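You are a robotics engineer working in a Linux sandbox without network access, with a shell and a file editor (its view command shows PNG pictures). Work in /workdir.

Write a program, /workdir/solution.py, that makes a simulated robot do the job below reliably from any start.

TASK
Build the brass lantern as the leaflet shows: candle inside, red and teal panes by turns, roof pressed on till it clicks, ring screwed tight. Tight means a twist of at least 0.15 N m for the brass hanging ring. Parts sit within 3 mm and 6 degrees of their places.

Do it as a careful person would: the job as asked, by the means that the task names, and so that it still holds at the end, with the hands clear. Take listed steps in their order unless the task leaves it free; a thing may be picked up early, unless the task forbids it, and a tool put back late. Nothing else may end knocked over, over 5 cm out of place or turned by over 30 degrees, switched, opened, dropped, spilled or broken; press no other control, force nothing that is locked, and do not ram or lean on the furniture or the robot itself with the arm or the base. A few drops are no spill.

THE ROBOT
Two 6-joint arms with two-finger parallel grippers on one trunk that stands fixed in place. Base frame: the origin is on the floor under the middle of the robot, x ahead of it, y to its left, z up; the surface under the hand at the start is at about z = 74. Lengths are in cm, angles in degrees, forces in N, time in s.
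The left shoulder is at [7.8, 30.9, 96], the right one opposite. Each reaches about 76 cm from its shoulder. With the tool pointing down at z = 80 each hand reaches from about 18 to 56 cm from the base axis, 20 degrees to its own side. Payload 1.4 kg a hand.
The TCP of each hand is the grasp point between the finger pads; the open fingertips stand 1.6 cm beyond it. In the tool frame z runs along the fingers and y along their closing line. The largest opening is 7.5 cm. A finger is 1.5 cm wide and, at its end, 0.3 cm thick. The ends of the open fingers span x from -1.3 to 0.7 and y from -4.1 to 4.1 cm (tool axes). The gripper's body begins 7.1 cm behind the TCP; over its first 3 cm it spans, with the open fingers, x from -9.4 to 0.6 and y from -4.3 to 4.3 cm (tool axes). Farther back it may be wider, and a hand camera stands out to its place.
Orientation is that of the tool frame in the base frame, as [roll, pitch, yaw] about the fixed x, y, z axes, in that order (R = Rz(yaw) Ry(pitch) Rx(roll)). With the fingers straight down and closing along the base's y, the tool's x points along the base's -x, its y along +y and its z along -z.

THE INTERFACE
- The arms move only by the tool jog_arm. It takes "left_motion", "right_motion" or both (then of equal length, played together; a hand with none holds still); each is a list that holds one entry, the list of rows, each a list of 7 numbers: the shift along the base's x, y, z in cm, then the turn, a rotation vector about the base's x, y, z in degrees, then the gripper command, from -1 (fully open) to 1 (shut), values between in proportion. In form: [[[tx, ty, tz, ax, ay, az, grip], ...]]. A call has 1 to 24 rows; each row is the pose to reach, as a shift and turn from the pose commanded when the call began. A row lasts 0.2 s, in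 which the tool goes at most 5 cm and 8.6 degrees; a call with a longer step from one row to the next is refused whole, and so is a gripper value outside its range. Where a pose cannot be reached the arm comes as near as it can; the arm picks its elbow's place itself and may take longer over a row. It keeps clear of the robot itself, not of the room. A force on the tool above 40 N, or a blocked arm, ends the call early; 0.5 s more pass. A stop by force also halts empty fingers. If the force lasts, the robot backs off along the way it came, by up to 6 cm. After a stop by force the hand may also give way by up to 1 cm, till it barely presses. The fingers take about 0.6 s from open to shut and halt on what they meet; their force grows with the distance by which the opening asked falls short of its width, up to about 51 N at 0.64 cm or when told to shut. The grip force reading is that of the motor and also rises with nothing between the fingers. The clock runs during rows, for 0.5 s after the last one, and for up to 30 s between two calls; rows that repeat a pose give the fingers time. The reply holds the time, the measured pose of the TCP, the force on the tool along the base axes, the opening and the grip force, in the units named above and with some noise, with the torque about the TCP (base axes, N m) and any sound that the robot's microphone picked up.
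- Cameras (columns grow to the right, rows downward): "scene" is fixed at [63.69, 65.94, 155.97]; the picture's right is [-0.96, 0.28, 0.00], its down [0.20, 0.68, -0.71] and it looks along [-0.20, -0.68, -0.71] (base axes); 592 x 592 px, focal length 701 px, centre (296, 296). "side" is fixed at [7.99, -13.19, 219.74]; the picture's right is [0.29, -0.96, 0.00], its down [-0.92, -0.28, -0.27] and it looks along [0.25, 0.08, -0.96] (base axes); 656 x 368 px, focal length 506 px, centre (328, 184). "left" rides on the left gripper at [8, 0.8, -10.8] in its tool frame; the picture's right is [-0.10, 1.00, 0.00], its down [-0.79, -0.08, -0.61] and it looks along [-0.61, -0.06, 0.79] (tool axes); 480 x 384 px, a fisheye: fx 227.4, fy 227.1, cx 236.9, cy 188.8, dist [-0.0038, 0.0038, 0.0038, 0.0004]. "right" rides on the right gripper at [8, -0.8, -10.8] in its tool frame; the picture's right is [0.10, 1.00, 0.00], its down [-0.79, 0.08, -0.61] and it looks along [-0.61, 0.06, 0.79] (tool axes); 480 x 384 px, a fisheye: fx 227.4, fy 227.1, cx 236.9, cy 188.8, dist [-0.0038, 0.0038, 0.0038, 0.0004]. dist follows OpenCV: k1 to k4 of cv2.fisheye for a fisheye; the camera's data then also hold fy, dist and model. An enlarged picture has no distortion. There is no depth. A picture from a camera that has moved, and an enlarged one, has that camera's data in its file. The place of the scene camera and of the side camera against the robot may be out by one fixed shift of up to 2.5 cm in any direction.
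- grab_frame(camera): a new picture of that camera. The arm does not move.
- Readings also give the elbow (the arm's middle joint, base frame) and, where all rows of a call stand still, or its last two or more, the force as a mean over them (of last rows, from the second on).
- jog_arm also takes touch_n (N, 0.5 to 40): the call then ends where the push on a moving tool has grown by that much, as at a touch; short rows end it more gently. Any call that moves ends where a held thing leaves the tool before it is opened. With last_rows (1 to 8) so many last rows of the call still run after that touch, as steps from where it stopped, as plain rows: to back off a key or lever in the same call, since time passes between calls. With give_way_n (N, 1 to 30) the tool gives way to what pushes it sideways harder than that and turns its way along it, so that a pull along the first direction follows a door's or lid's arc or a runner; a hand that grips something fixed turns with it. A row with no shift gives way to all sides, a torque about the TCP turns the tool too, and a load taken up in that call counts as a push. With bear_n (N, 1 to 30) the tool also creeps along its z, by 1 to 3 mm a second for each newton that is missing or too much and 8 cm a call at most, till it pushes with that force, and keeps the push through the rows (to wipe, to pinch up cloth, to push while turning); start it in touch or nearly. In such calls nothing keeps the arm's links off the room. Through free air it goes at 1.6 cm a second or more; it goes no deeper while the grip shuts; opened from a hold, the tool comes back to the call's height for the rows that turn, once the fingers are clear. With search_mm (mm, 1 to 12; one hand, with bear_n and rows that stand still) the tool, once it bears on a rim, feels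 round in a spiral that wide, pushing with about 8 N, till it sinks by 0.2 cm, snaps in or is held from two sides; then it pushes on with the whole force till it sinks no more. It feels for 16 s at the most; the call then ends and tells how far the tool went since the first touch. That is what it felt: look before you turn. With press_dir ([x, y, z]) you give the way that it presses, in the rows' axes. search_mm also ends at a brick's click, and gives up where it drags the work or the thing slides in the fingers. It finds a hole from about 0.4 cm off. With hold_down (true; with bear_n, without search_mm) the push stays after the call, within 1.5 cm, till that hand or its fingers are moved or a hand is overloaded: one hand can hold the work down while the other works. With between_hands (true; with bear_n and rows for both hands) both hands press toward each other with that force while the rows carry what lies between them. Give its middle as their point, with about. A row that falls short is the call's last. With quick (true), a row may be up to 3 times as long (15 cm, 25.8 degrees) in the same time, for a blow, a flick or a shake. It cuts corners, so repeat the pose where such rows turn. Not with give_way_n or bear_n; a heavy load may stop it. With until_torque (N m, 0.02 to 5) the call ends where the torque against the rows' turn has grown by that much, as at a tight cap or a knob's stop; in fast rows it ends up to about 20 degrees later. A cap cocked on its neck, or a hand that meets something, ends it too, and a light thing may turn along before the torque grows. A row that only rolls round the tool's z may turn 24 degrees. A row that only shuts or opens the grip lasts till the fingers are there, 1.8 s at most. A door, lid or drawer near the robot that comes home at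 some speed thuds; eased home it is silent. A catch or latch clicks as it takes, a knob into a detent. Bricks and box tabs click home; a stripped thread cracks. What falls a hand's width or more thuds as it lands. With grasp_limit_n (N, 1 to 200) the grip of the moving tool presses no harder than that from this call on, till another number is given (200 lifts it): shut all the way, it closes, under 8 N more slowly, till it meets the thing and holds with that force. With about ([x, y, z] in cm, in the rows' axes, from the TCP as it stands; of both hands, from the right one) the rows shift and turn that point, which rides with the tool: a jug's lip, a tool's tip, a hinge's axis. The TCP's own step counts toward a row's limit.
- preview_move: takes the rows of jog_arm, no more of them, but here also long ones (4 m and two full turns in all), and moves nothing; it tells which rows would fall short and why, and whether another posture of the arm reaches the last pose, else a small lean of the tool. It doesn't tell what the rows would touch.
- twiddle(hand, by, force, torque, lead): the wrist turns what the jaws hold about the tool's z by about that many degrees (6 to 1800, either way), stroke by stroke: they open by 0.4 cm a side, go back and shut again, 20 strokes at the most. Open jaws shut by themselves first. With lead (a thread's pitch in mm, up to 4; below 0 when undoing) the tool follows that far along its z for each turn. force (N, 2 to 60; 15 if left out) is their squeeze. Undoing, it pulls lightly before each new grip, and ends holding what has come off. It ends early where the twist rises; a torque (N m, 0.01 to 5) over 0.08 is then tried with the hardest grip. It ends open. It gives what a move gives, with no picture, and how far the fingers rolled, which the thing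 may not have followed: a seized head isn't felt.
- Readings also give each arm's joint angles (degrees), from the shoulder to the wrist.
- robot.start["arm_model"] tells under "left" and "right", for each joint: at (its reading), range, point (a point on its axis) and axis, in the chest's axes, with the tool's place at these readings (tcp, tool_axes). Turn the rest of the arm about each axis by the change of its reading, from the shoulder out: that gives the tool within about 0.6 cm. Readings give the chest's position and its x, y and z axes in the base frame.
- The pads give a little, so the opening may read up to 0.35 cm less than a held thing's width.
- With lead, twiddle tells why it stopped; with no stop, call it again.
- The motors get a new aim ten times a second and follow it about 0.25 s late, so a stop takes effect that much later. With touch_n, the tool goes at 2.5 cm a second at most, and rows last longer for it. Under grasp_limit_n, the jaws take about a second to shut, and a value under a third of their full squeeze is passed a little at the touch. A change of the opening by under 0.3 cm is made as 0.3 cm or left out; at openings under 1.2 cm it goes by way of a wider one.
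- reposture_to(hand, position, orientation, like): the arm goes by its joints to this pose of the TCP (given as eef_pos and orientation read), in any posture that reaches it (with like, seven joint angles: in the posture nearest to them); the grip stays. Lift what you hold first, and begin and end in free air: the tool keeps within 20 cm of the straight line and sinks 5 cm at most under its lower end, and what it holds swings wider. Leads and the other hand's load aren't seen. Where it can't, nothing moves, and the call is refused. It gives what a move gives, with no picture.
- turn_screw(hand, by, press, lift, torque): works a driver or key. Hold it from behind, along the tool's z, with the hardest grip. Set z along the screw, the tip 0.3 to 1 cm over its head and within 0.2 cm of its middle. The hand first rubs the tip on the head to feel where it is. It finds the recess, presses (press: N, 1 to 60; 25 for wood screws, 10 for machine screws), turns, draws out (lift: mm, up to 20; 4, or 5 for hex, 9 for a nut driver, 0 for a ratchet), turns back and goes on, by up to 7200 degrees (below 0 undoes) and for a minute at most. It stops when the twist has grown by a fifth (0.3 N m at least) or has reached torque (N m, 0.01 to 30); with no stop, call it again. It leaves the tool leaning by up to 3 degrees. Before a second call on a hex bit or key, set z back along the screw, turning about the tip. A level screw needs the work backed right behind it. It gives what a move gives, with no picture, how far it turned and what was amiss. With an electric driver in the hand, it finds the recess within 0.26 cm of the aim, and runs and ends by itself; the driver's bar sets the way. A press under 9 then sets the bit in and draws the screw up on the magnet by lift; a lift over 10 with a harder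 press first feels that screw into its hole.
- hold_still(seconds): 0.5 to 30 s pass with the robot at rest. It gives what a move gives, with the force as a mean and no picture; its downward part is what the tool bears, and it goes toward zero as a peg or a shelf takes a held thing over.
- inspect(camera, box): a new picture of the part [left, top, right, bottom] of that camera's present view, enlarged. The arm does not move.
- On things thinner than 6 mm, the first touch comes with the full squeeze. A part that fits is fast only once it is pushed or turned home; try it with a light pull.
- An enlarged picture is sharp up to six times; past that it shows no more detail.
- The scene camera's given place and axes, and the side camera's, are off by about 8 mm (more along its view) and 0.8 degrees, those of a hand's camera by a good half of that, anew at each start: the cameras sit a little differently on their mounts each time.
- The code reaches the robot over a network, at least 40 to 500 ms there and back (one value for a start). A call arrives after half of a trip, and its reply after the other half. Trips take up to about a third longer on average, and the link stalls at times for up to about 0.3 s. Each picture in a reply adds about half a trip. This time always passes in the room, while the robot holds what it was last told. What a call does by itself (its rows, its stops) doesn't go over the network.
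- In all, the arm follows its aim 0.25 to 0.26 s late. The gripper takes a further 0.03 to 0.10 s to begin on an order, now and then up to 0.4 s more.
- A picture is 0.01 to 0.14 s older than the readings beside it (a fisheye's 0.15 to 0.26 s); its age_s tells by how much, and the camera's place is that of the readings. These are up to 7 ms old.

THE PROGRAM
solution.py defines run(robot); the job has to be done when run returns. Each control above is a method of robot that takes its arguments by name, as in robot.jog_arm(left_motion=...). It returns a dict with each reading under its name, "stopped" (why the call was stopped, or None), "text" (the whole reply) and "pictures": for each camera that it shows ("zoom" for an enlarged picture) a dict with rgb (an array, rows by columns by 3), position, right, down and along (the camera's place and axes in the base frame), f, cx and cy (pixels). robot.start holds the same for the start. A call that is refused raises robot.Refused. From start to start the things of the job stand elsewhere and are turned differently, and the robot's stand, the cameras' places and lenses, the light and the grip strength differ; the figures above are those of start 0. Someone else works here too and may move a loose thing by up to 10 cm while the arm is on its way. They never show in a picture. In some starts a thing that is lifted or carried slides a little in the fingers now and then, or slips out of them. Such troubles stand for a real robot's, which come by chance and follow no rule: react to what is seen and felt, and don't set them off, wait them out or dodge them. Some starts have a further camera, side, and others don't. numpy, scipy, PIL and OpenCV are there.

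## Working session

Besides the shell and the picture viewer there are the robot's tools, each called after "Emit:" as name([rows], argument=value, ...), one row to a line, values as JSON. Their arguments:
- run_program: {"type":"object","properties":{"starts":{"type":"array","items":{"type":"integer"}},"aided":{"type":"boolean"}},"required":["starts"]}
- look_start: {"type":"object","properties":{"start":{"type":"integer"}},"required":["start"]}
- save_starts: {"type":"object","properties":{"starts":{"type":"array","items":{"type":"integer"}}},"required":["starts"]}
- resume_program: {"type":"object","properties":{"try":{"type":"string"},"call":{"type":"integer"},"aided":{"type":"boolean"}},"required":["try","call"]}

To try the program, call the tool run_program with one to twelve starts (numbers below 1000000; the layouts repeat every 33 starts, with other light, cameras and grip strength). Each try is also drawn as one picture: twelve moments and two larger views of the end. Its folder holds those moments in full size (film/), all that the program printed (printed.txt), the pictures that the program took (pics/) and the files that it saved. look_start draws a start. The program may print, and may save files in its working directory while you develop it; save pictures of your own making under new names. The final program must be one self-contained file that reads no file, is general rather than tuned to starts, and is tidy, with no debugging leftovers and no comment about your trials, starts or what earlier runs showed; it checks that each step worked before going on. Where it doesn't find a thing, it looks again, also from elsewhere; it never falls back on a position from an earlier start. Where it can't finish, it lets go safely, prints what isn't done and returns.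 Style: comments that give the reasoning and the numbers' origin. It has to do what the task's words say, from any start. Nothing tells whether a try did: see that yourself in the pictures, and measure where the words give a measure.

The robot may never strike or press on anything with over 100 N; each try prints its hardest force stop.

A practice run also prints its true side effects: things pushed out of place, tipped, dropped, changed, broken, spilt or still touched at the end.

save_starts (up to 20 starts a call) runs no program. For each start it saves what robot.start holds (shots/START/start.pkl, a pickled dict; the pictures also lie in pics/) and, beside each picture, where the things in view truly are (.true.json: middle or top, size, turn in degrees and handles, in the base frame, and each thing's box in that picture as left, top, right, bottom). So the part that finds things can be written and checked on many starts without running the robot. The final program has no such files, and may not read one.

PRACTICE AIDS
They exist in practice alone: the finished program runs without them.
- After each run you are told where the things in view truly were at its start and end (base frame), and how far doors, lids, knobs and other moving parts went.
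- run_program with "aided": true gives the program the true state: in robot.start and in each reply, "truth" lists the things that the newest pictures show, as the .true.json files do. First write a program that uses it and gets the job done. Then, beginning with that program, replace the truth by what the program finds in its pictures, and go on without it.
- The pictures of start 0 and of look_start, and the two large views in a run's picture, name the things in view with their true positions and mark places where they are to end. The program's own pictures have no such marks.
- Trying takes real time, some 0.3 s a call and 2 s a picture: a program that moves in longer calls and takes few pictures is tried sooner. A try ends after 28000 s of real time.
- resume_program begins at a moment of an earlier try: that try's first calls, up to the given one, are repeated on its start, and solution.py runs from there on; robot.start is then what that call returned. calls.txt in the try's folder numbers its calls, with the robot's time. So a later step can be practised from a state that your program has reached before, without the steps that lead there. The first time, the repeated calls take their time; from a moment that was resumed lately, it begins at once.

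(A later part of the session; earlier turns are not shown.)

View /tmp/all_scene.png

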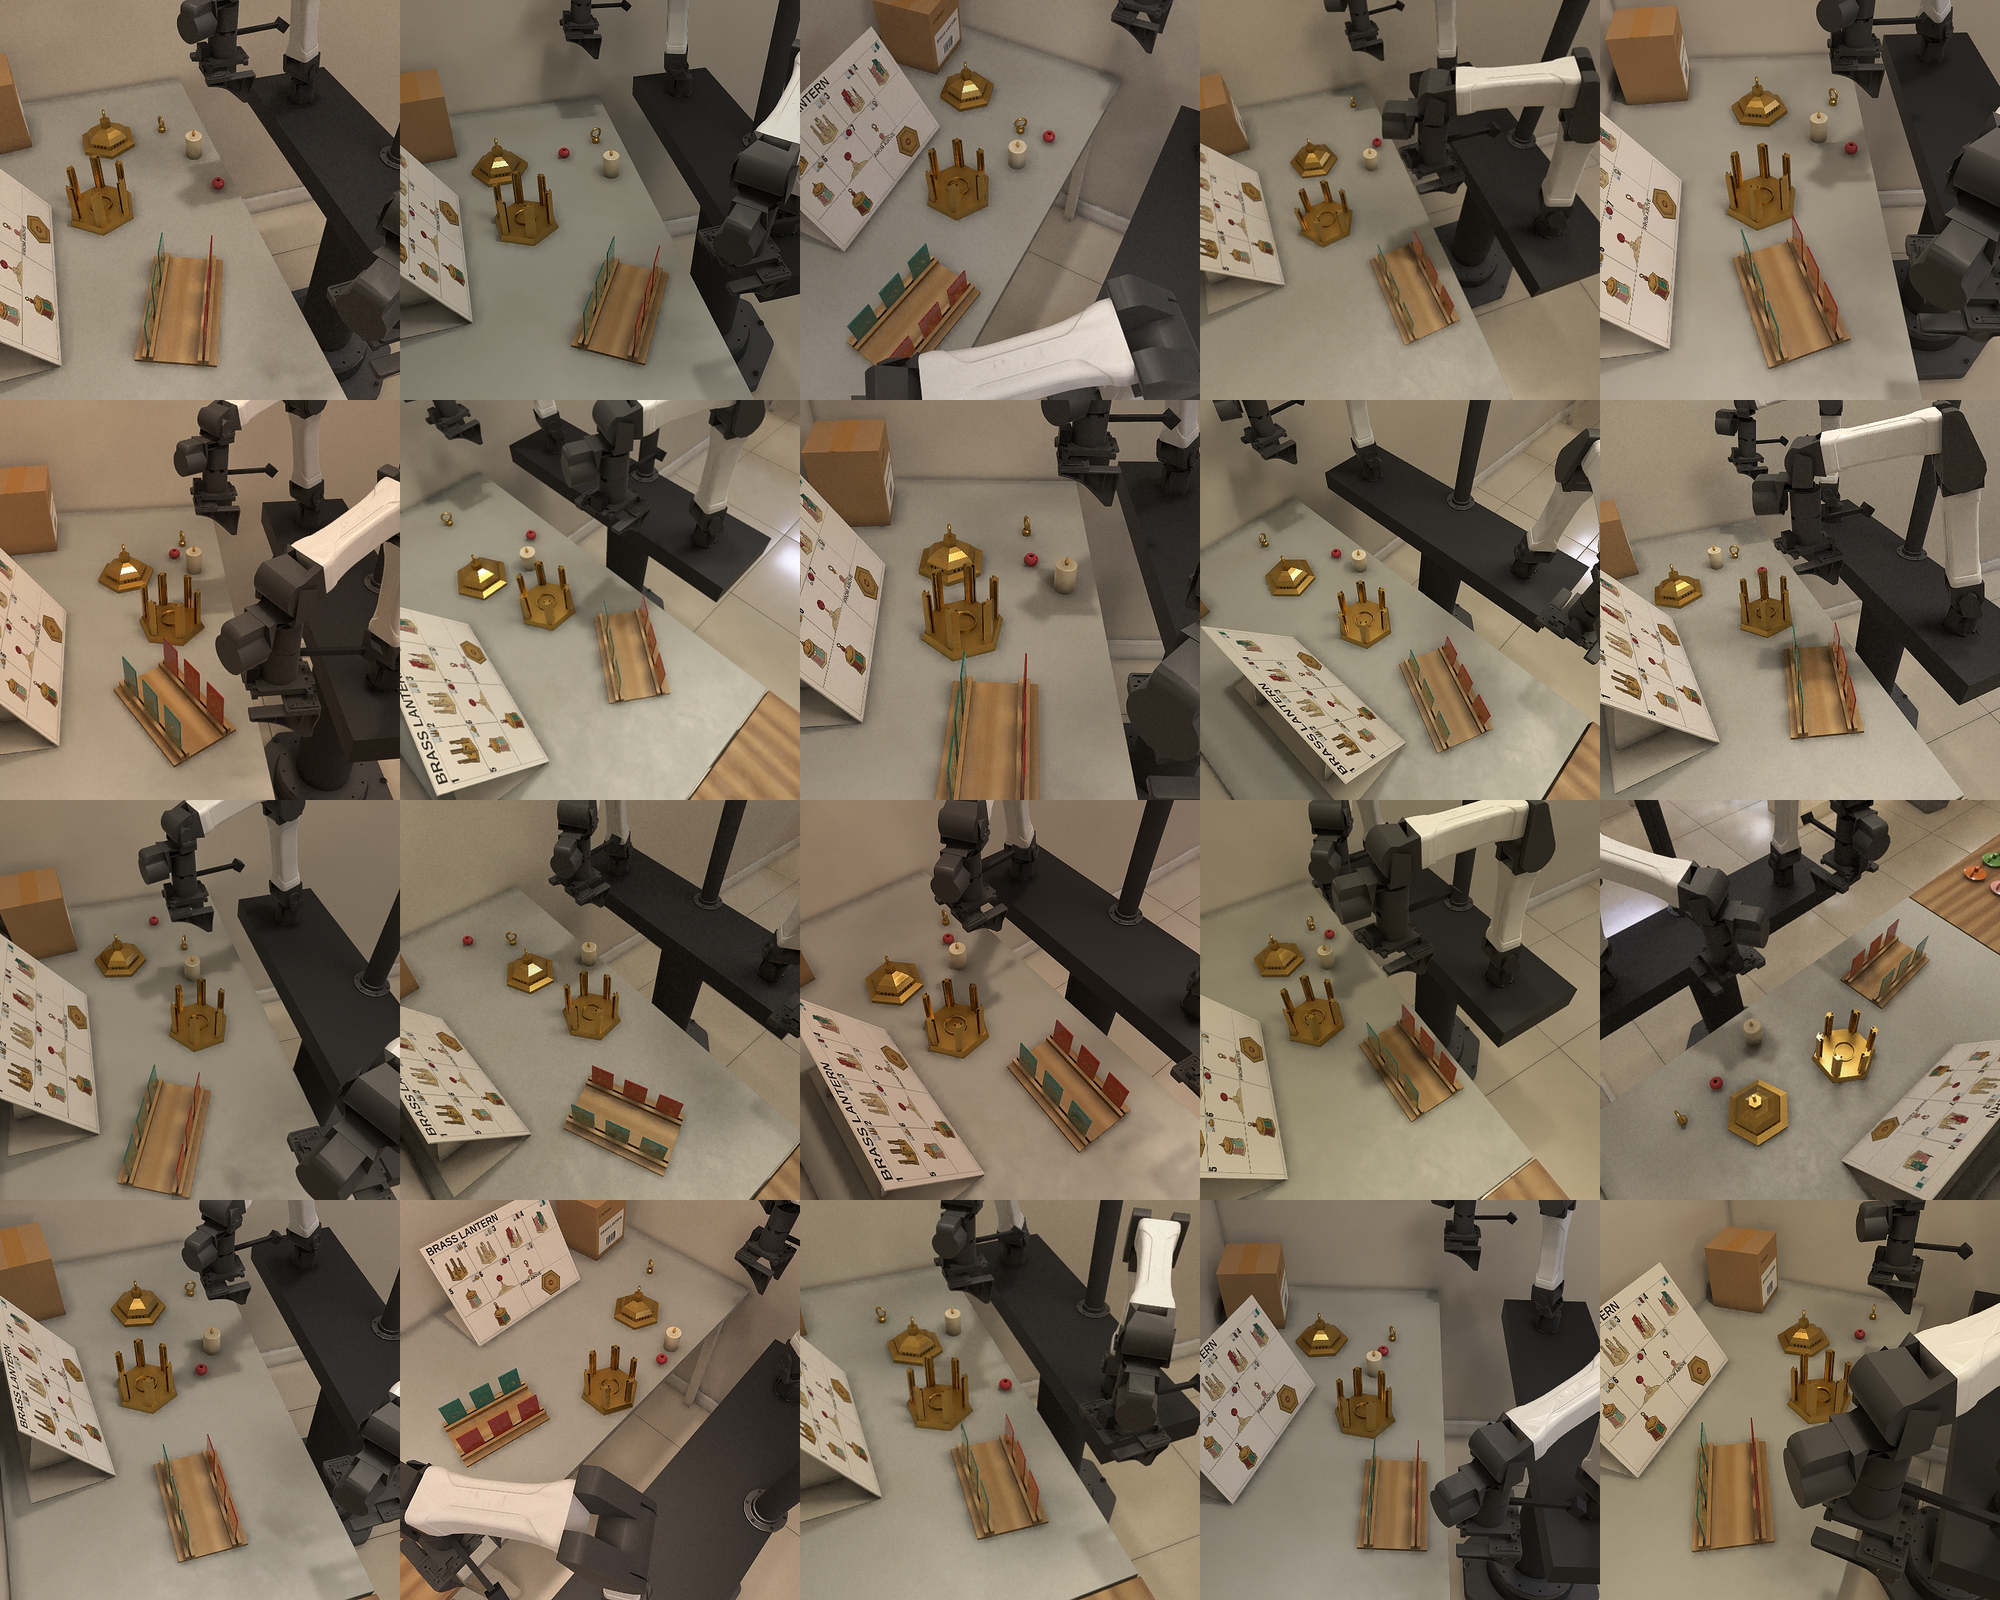

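View /tmp/all_side.png

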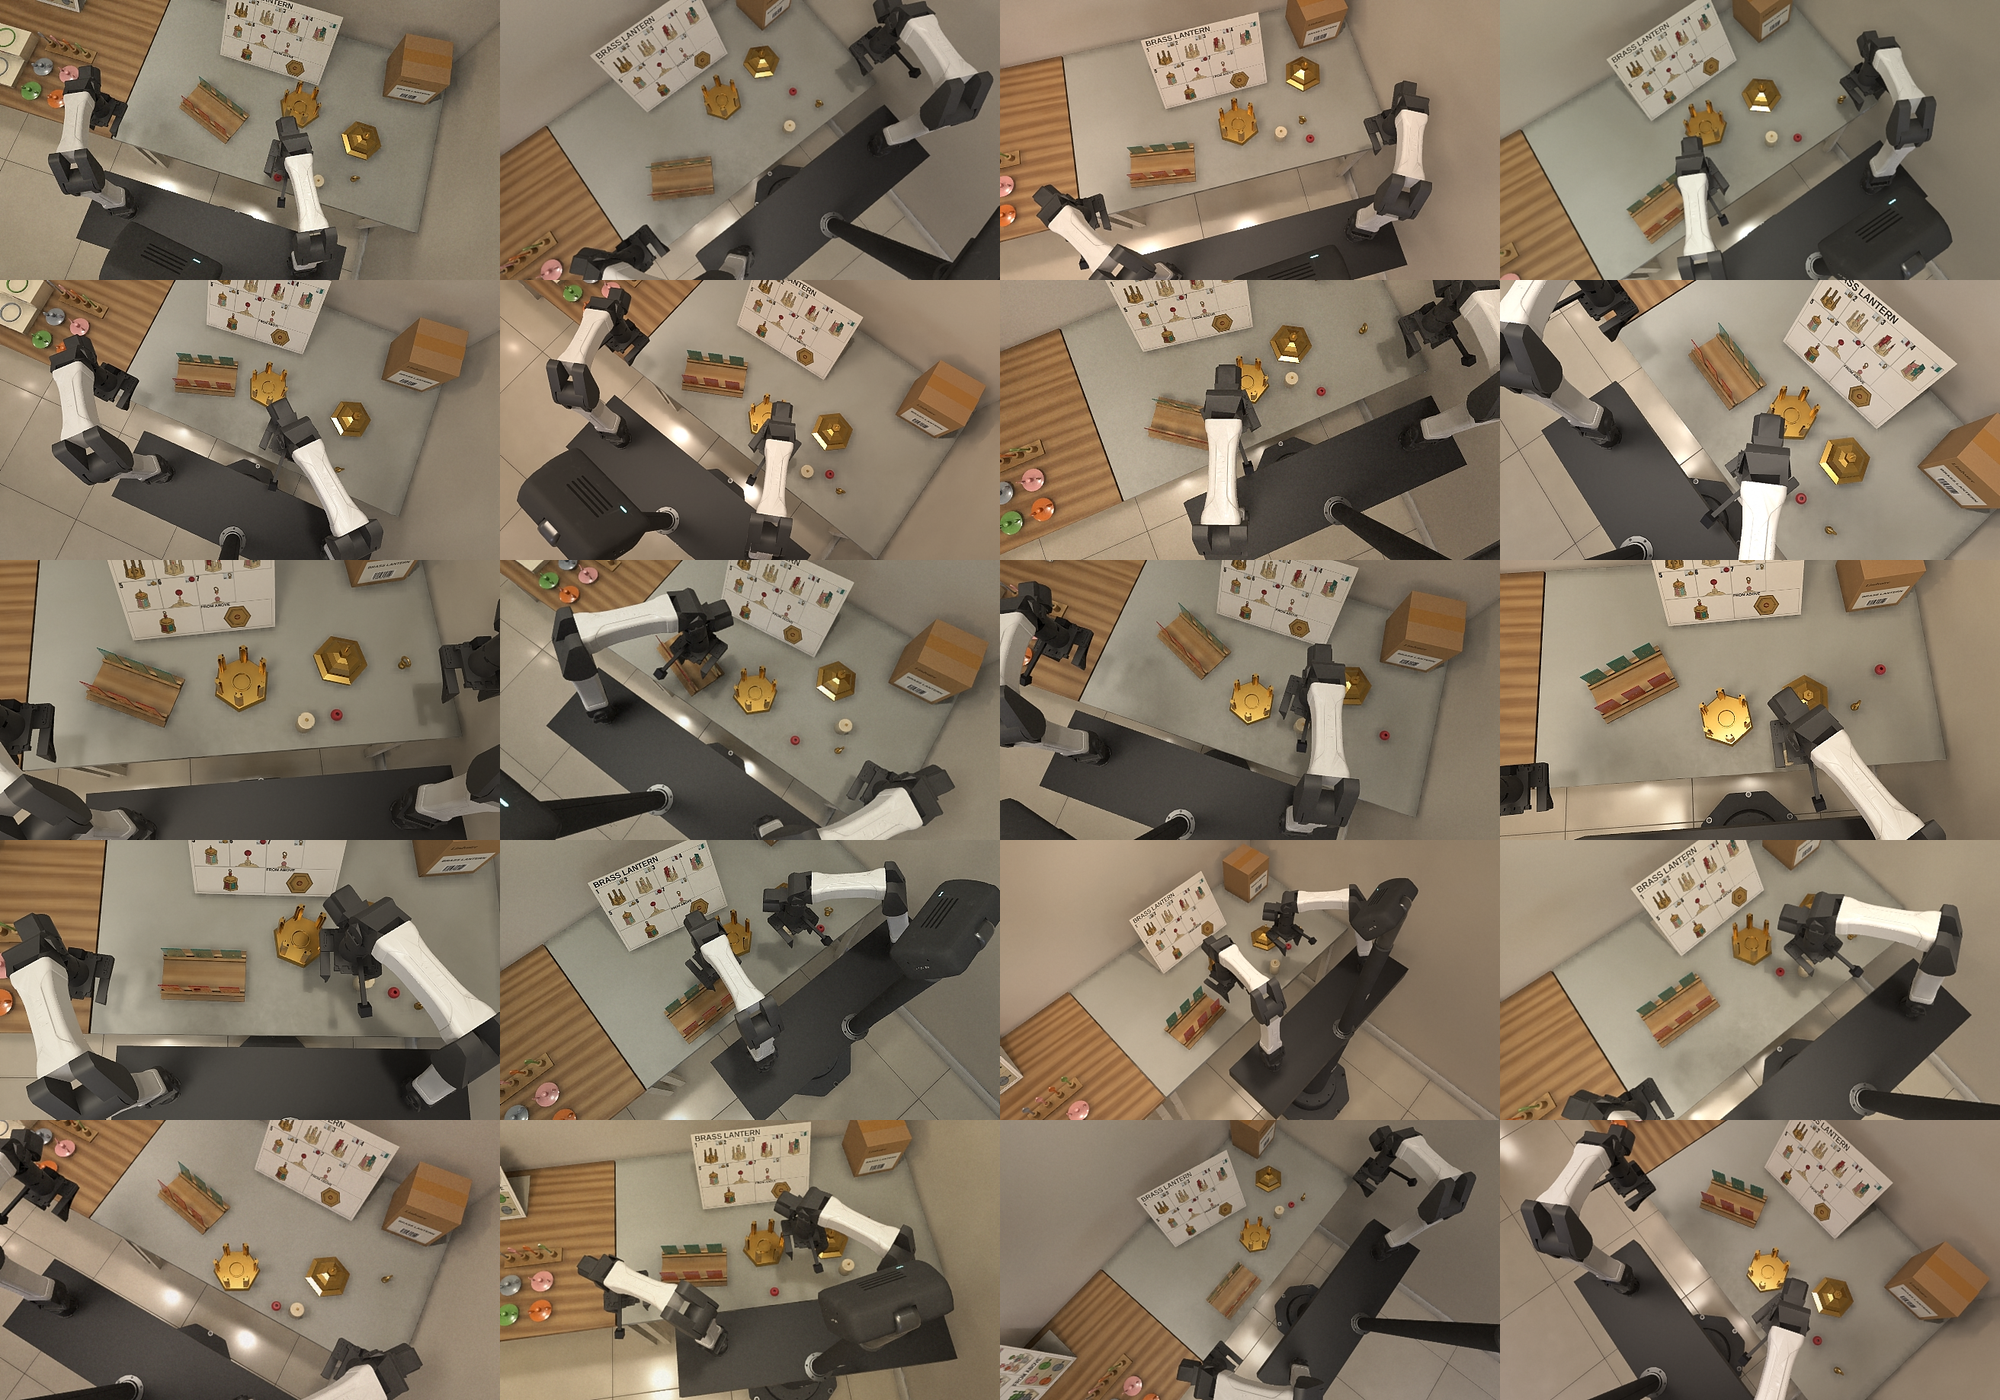

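```bash
cd /workdir; cat shots/16/pics/000_scene.true.json; cat > solution.py <<'E'
def run(robot):
    for box in ([15,5,280,215],[30,50,110,130],[75,35,155,115],[120,20,200,100],[165,5,245,85],[55,110,135,190],[100,95,180,175],[140,75,220,155],[180,55,260,135],[110,135,190,215],[185,85,265,165],
                [255,235,365,345],[305,115,395,205],[345,75,395,125],[365,195,425,255],[50,260,240,410]):
        r=robot.inspect(camera='scene',box=box)
        z=r['pictures']['zoom']
        print({k:v for k,v in z.items() if k!='rgb'},z['rgb'].shape)
    print(r.keys()); print(r['text'])
E
```

```text
{"time_s": 0.0, "things": [{"name": "brass lantern frame", "centre": [43.3, -7.3, 79.6], "size": [16.6, 14.4, 11.3], "yaw": -60.0, "tilt": 0, "foot_top_z": [74.0, 85.3], "box": [268, 214, 352, 319]}, {"name": "short battery candle", "centre": [40.1, -31.6, 78.3], "size": [4.4, 4.4, 8.6], "yaw": 162.0, "tilt": 0, "foot_top_z": [74.0, 82.6], "box": [389, 187, 417, 225]}, {"name": "red glass pane", "centre": [56.0, 29.3, 79.4], "size": [5.4, 0.3, 9.3], "yaw": -103.0, "tilt": 0, "foot_top_z": [74.8, 84.1], "box": [82, 336, 126, 377]}, {"name": "teal glass pane", "centre": [65.7, 27.1, 79.4], "size": [5.4, 0.3, 9.3], "yaw": -103.0, "tilt": 0, "foot_top_z": [74.8, 84.1], "box": [57, 293, 101, 334]}, {"name": "red glass pane", "centre": [54.2, 21.5, 79.4], "size": [5.4, 0.3, 9.3], "yaw": -103.0, "tilt": 0, "foot_top_z": [74.8, 84.1], "box": [129, 311, 168, 352]}, {"name": "teal glass pane", "centre": [63.9, 19.3, 79.4], "size": [5.4, 0.3, 9.3], "yaw": -103.0, "tilt": 0, "foot_top_z": [74.8, 84.1], "box": [102, 270, 142, 311]}, {"name": "red glass pane", "centre": [52.4, 13.7, 79.4], "size": [5.4, 0.3, 9.3], "yaw": -103.0, "tilt": 0, "foot_top_z": [74.8, 84.1], "box": [173, 288, 208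, 329]}, {"name": "teal glass pane", "centre": [62.1, 11.5, 79.4], "size": [5.4, 0.3, 9.3], "yaw": -103.0, "tilt": 0, "foot_top_z": [74.8, 84.1], "box": [145, 249, 180, 290]}, {"name": "red glass bead", "centre": [38.8, -25.1, 75.2], "size": [3.4, 3.2, 2.4], "yaw": -168.0, "tilt": 0, "foot_top_z": [74.0, 76.4], "box": [379, 227, 396, 244]}, {"name": "brass lantern roof", "centre": [56.8, -36.0, 79.3], "size": [15.7, 13.6, 10.7], "yaw": 64.0, "tilt": 0, "foot_top_z": [74.0, 84.7], "box": [317, 126, 383, 193]}, {"name": "brass hanging ring", "centre": [65.4, -54.0, 76.6], "size": [3.9, 2.1, 5.1], "yaw": 145.0, "tilt": 0, "foot_top_z": [74.0, 79.1], "box": [365, 87, 375, 110]}, {"name": "fox lid", "centre": [43.0, 77.0, 75.8], "size": [7.8, 7.8, 3.7], "yaw": -84.0, "tilt": 0, "foot_top_z": [74.0, 77.7]}]}
```

Emit:
run_program(starts=[16], aided=true)

```text
start 16: the program ran to its end; ended at 2 s after 16 calls; force stops 0; side effects: none; picture: runs/002_start16/film.png
truly, at the start (base frame, cm): brass lantern frame middle [43.3, -7.3, 79.6], turned -60.0 degrees; short battery candle middle [40.1, -31.6, 78.3], turned 162.0 degrees; red glass pane middle [56.0, 29.3, 79.4], turned -103.0 degrees; teal glass pane middle [65.7, 27.1, 79.4], turned -103.0 degrees; red glass pane middle [54.2, 21.5, 79.4], turned -103.0 degrees; teal glass pane middle [63.9, 19.3, 79.4], turned -103.0 degrees; red glass pane middle [52.4, 13.7, 79.4], turned -103.0 degrees; teal glass pane middle [62.1, 11.5, 79.4], turned -103.0 degrees; red glass bead middle [38.8, -25.1, 75.2], turned -168.0 degrees; brass lantern roof middle [56.8, -36.0, 79.3], turned 64.0 degrees; brass hanging ring middle [65.4, -54.0, 76.6], turned 145.0 degrees; fox lid middle [43.0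, 77.0, 75.8], turned -84.0 degrees
truly, at the end (base frame, cm): brass lantern frame middle [43.3, -7.3, 79.6], turned -60.0 degrees; short battery candle middle [40.1, -31.6, 78.3], turned 162.0 degrees; red glass pane middle [56.0, 29.3, 79.4], turned -103.0 degrees; teal glass pane middle [65.7, 27.1, 79.4], turned -103.0 degrees; red glass pane middle [54.2, 21.5, 79.4], turned -103.0 degrees; teal glass pane middle [63.9, 19.3, 79.4], turned -103.0 degrees; red glass pane middle [52.4, 13.7, 79.4], turned -103.0 degrees; teal glass pane middle [62.1, 11.5, 79.4], turned -103.0 degrees; red glass bead middle [38.8, -25.1, 75.2], turned -168.0 degrees; brass lantern roof middle [56.8, -36.0, 79.3], turned 64.0 degrees; brass hanging ring middle [65.4, -54.0, 76.6], turned 145.0 degrees; fox lid middle [43.0, 77.0, 75.8], turned -84.0 degrees
([ 0.3501, -0.4103, -0.8421]), 'f': 4335.0, 'cx': 1450.4, 'cy': 1487.4, 'age_s': 0.042} (592, 592, 3)
{'position': array([  5.08,  41.3 , 167.23]), 'right': array([-0.7607, -0.6491,  0.    ]), 'down': array([-0.5466,  0.6406, -0.5394]), 'along': array([ 0.3501, -0.4103, -0.8421]), 'f': 4335.0, 'cx': 1154.4, 'cy': 1635.4, 'age_s': 0.059} (592, 592, 3)
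{'position': array([  5.08,  41.3 , 167.23]), 'right': array([-0.7607, -0.6491,  0.    ]), 'down': array([-0.5466,  0.6406, -0.5394]), 'along': array([ 0.3501, -0.4103, -0.8421]), 'f': 4335.0, 'cx': 858.4, 'cy': 1783.4, 'age_s': 0.075} (592, 592, 3)
{'position': array([  5.08,  41.3 , 167.23]), 'right': array([-0.7607, -0.6491,  0.    ]), 'down': array([-0.5466,  0.6406, -0.5394]), 'along': array([ 0.3501, -0.4103, -0.8421]), 'f': 4335.0, 'cx': 1376.4, 'cy': 1191.4, 'age_s': 0.082} (592, 592, 3)
{'position': array([  5.08,  41.3 , 167.23]), 'right': array([-0.7607, -0.6491,  0.    ]), 'down': array([-0.5466,  0.6406, -0.5394]), 'along': array([ 0.3501, -0.4103, -0.8421]), 'f': 4335.0, 'cx': 821.4, 'cy': 1561.4, 'age_s': 0.089} (592, 592, 3)
{'position': array([  5.08,  41.3 , 167.23]), 'right': array([-0.7607, -0.6491,  0.    ]), 'down': array([-0.5466,  0.6406, -0.5394]), 'along': array([ 0.3501, -0.4103, -0.8421]), 'f': 3152.7, 'cx': 220.7, 'cy': 328.3, 'age_s': 0.096} (592, 592, 3)
{'position': array([  5.08,  41.3 , 167.23]), 'right': array([-0.7607, -0.6491,  0.    ]), 'down': array([-0.5466,  0.6406, -0.5394]), 'along': array([ 0.3501, -0.4103, -0.8421]), 'f': 3853.3, 'cx': -59.2, 'cy': 1190.6, 'age_s': 0.102} (592, 592, 3)
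{'position': array([  5.08,  41.3 , 167.23]), 'right': array([-0.7607, -0.6491,  0.    ]), 'down': array([-0.5466,  0.6406, -0.5394]), 'along': array([ 0.3501, -0.4103, -0.8421]), 'f': 6935.9, 'cx': -580.2, 'cy': 2616.6, 'age_s': 0.042} (592, 592, 3)
{'position': array([  5.08,  41.3 , 167.23]), 'right': array([-0.7607, -0.6491,  0.    ]), 'down': array([-0.5466,  0.6406, -0.5394]), 'along': array([ 0.3501, -0.4103, -0.8421]), 'f': 5780.0, 'cx': -680.8, 'cy': 996.5, 'age_s': 0.049} (592, 592, 3)
{'position': array([  5.08,  41.3 , 167.23]), 'right': array([-0.7607, -0.6491,  0.    ]), 'down': array([-0.5466,  0.6406, -0.5394]), 'along': array([ 0.3501, -0.4103, -0.8421]), 'f': 1825.2, 'cx': 766.5, 'cy': 174.5, 'age_s': 0.066} (592, 592, 3)
dict_keys(['stopped', 'text', '3.12 times; it has an f, cx and cy of its own', 'truth', 'pictures'])
3.12 times; it has an f, cx and cy of its own
```

```bash
cd /workdir; ls runs runs/002_start16 runs/002_start16/*/; cat runs/002_start16/calls.txt | head -5; cat > mont.py <<'E'
import sys
from PIL import Image
def mont(files,out,nc,scale=1.0):
    ims=[Image.open(f).convert('RGB') for f in files]
    ims=[i.resize((int(i.width*scale),int(i.height*scale)),Image.LANCZOS) for i in ims]
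    w=max(i.width for i in ims);h=max(i.height for i in ims)
    im=Image.new('RGB',(w*nc,h*((len(ims)+nc-1)//nc)))
    for k,i in enumerate(ims): im.paste(i,(w*(k%nc),h*(k//nc)))
    im.save(out)
if __name__=='__main__':
    mont(sys.argv[4:],sys.argv[1],int(sys.argv[2]),float(sys.argv[3]))
E
python3 mont.py /tmp/m.png 3 1 $(ls runs/002_start16/pics/*zoom.png | head -12 | tail -11)
```

```text
runs:
002_start16

runs/002_start16:
calls.txt
film
film.png
pics
printed.txt
solution.py

runs/002_start16/film/:
00_0s.png
01_0s.png
02_0s.png
03_0s.png
04_0s.png
05_0s.png
06_2s.png
07_2s.png
08_2s.png
09_2s.png
10_2s.png
11_2s.png

runs/002_start16/pics/:
000_left.json
000_left.png
000_right.json
000_right.png
000_scene.json
000_scene.png
000_side.json
000_side.png
001_zoom.json
001_zoom.png
002_zoom.json
002_zoom.png
003_zoom.json
003_zoom.png
004_zoom.json
004_zoom.png
005_zoom.json
005_zoom.png
006_zoom.json
006_zoom.png
007_zoom.json
007_zoom.png
008_zoom.json
008_zoom.png
009_zoom.json
009_zoom.png
010_zoom.json
010_zoom.png
011_zoom.json
011_zoom.png
012_zoom.json
012_zoom.png
013_zoom.json
013_zoom.png
014_zoom.json
014_zoom.png
015_zoom.json
015_zoom.png
016_zoom.json
016_zoom.png
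1 0.1 s inspect
2 0.2 s inspect
3 0.4 s inspect
4 0.5 s inspect
5 0.7 s inspect
```

View /tmp/m.png

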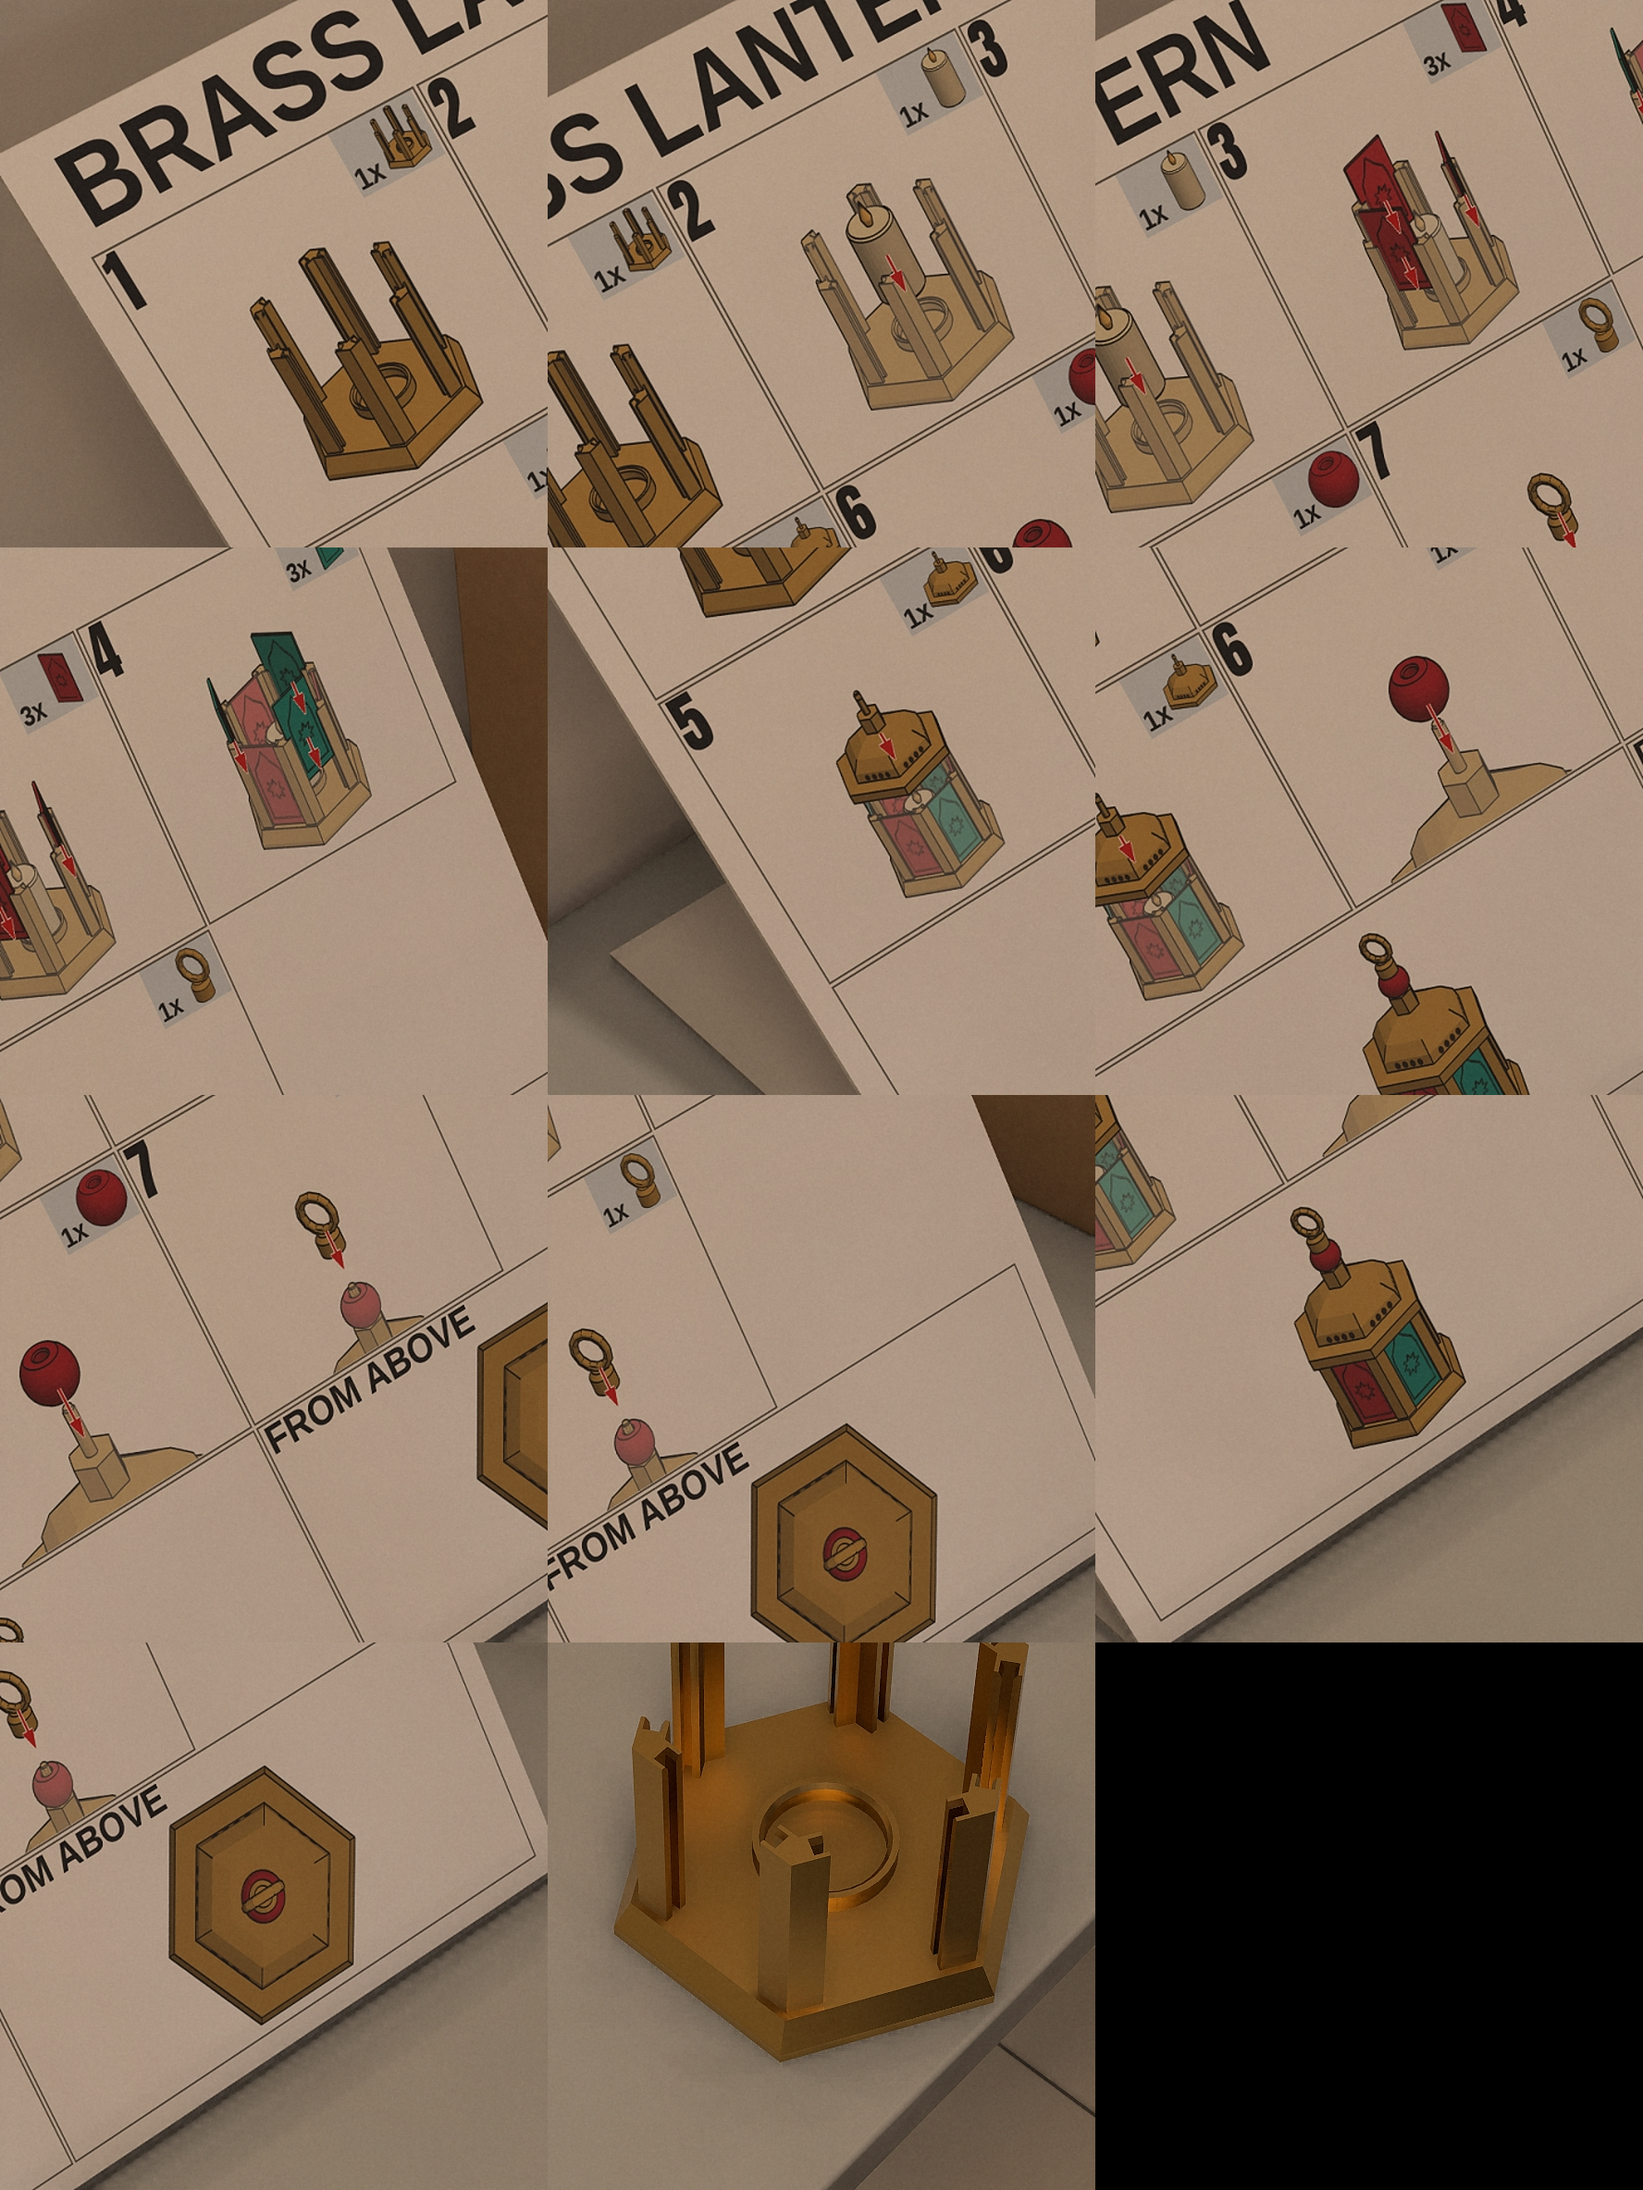

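View /workdir/runs/002_start16/film.png

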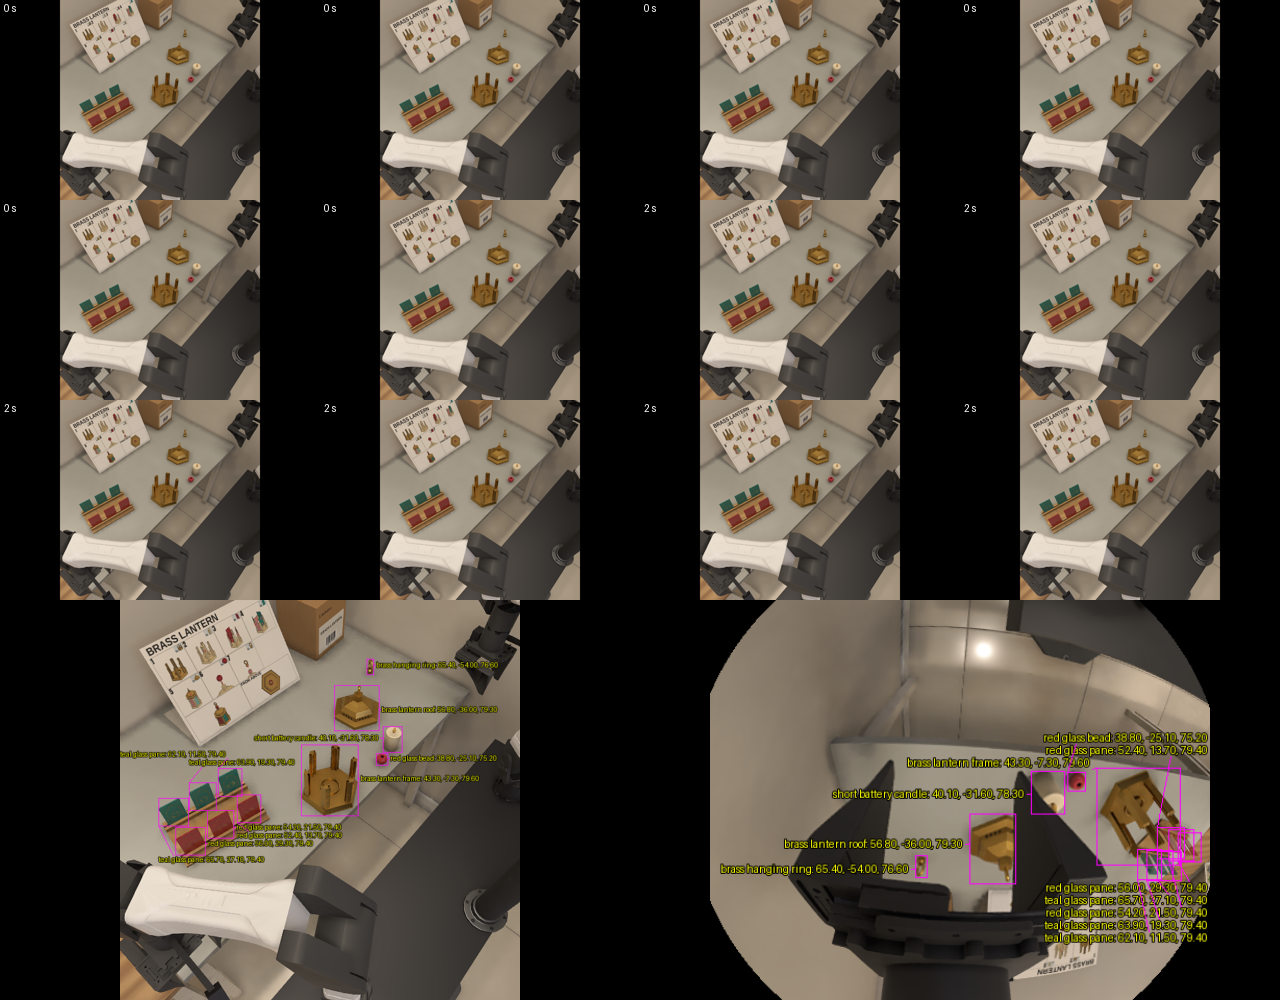

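```bash
cd /workdir; python3 mont.py /tmp/m.png 2 1 runs/002_start16/pics/01[3-6]_zoom.png
```

```text
(no output)
```

View /tmp/m.png

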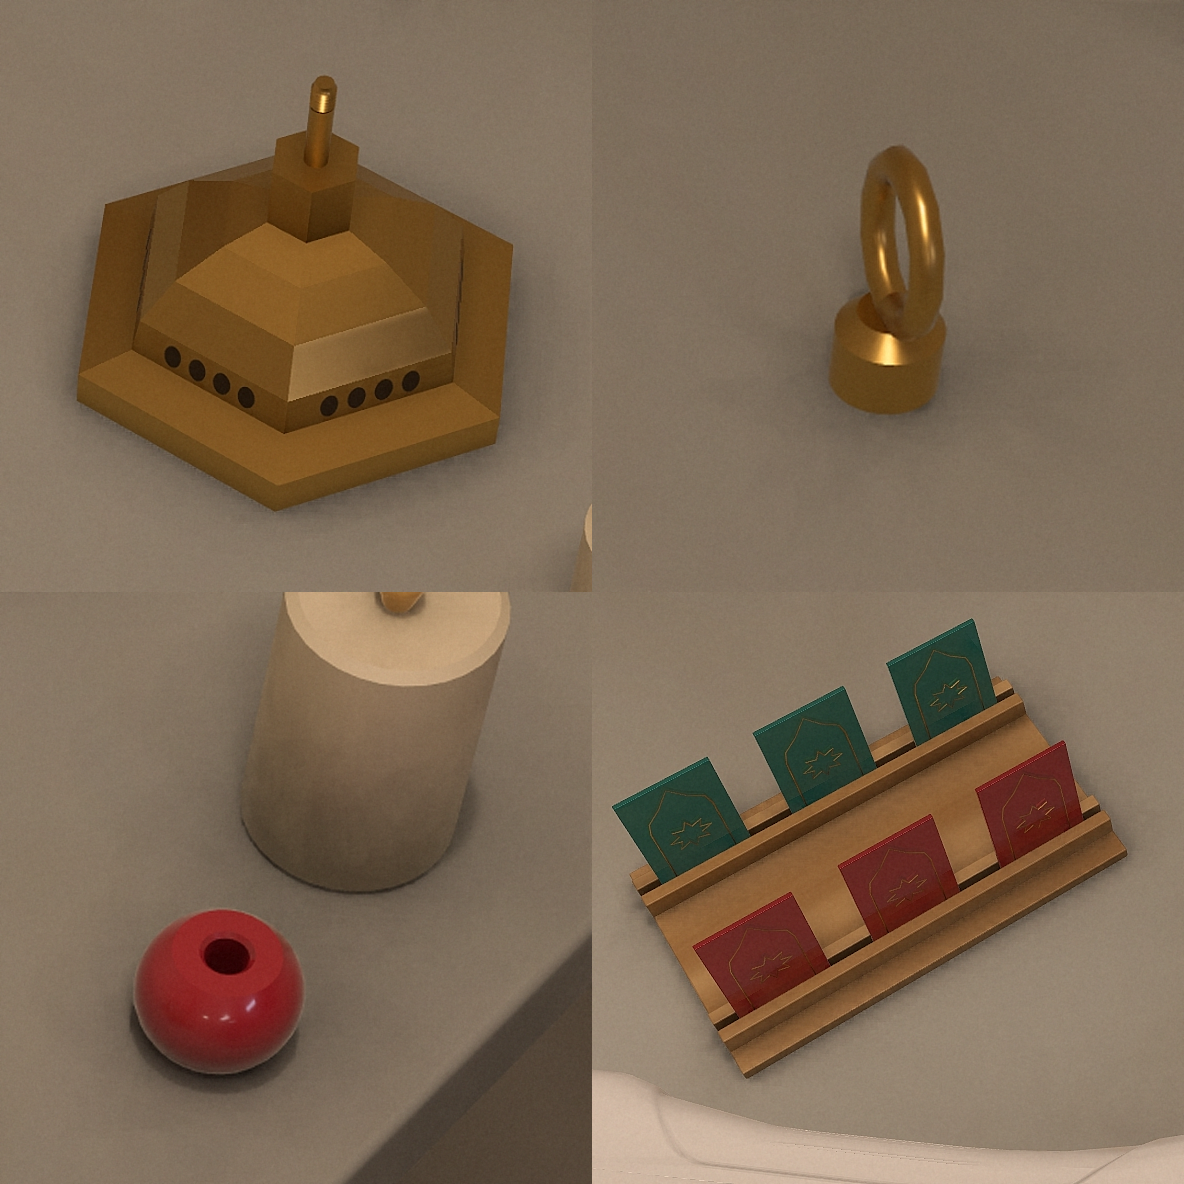

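```bash
mkdir -p /workdir/dev; cd /workdir; cat > /tmp/k.py <<'E'
import pickle,numpy as np
from scipy.spatial.transform import Rotation as Ro
np.set_printoptions(precision=3,suppress=True)
for s in (0,5,13):
  d=pickle.load(open(f'shots/{s}/start.pkl','rb'))
  for h in ('left','right'):
    m=d['arm_model'][h]
    q=np.array([0,0,0,90,0,90,0.])
    R=np.eye(3);t=np.zeros(3)
    out=[]
    for i in range(7):
        a=np.array(m['axis'][i]);p=np.array(m['point'][i])
        if not a.any(): continue
        a=a/np.linalg.norm(a)
        out.append((R@p+t,R@a))
        Q=Ro.from_rotvec(a*np.radians(q[i]-m['at'][i])).as_matrix()
        t=t+R@(p-Q@p);R=R@Q
    print(s,h)
    for o in out: print('  ',*o)
    print('  tcp',R@np.array(m['tcp'])+t,(R@np.array(m['tool_axes']).T).round(3).tolist())
E
python3 /tmp/k.py | head -34
```

```text
0 left
   [ 6.   30.   -4.09] [ 0.  0. -1.]
   [ 8.004 30.     0.   ] [-0.  1.  0.]
   [ 7.999 29.995 26.396] [-0.  1. -0.]
   [32.496 30.003 32.403] [-0.  1. -0.]
   [39.903 30.009 36.352] [-0. -0.  1.]
   [43.427 30.003 32.411] [-1. -0. -0.]
  tcp [56.529 30.003 28.005] [[0.0, -0.0, 1.0], [0.0, 1.0, 0.0], [-1.0, 0.0, 0.0]]
0 right
   [  6.   -30.    -4.09] [0. 0. 1.]
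   [  8.004 -29.999   0.   ] [-0.  1.  0.]
   [  7.995 -29.997  26.404] [-0.  1. -0.]
   [ 32.505 -29.996  32.396] [-0.  1. -0.]
   [ 39.899 -29.998  36.337] [ 0.  0. -1.]
   [ 43.435 -30.003  32.389] [ 1. -0. -0.]
  tcp [ 56.53  -30.     27.993] [[-0.0, 0.0, 1.0], [-0.0, 1.0, -0.0], [-1.0, 0.0, -0.0]]
5 left
   [ 6.   30.   -4.09] [ 0.  0. -1.]
   [ 7.998 29.996 -0.   ] [0. 1. 0.]
   [ 8.001 29.999 26.397] [ 0.  1. -0.]
   [32.499 30.002 32.396] [ 0.  1. -0.]
   [39.895 30.004 36.344] [ 0. -0.  1.]
   [43.429 29.999 32.398] [-1.  0.  0.]
  tcp [56.521 29.992 27.991] [[-0.0, 0.0, 1.0], [0.0, 1.0, -0.0], [-1.0, -0.0, -0.0]]
5 right
   [  6.   -30.    -4.09] [0. 0. 1.]
   [  7.997 -29.997   0.   ] [-0.  1.  0.]
   [  7.997 -29.996  26.396] [-0.  1. -0.]
   [ 32.5   -30.002  32.403] [-0.  1.  0.]
   [ 39.899 -30.005  36.35 ] [-0. -0. -1.]
   [ 43.43  -29.999  32.403] [ 1. -0. -0.]
  tcp [ 56.531 -29.999  28.006] [[-0.0, 0.0, 1.0], [-0.0, 1.0, -0.0], [-1.0, 0.0, -0.0]]
13 left
   [ 6.   30.   -4.09] [ 0.  0. -1.]
```

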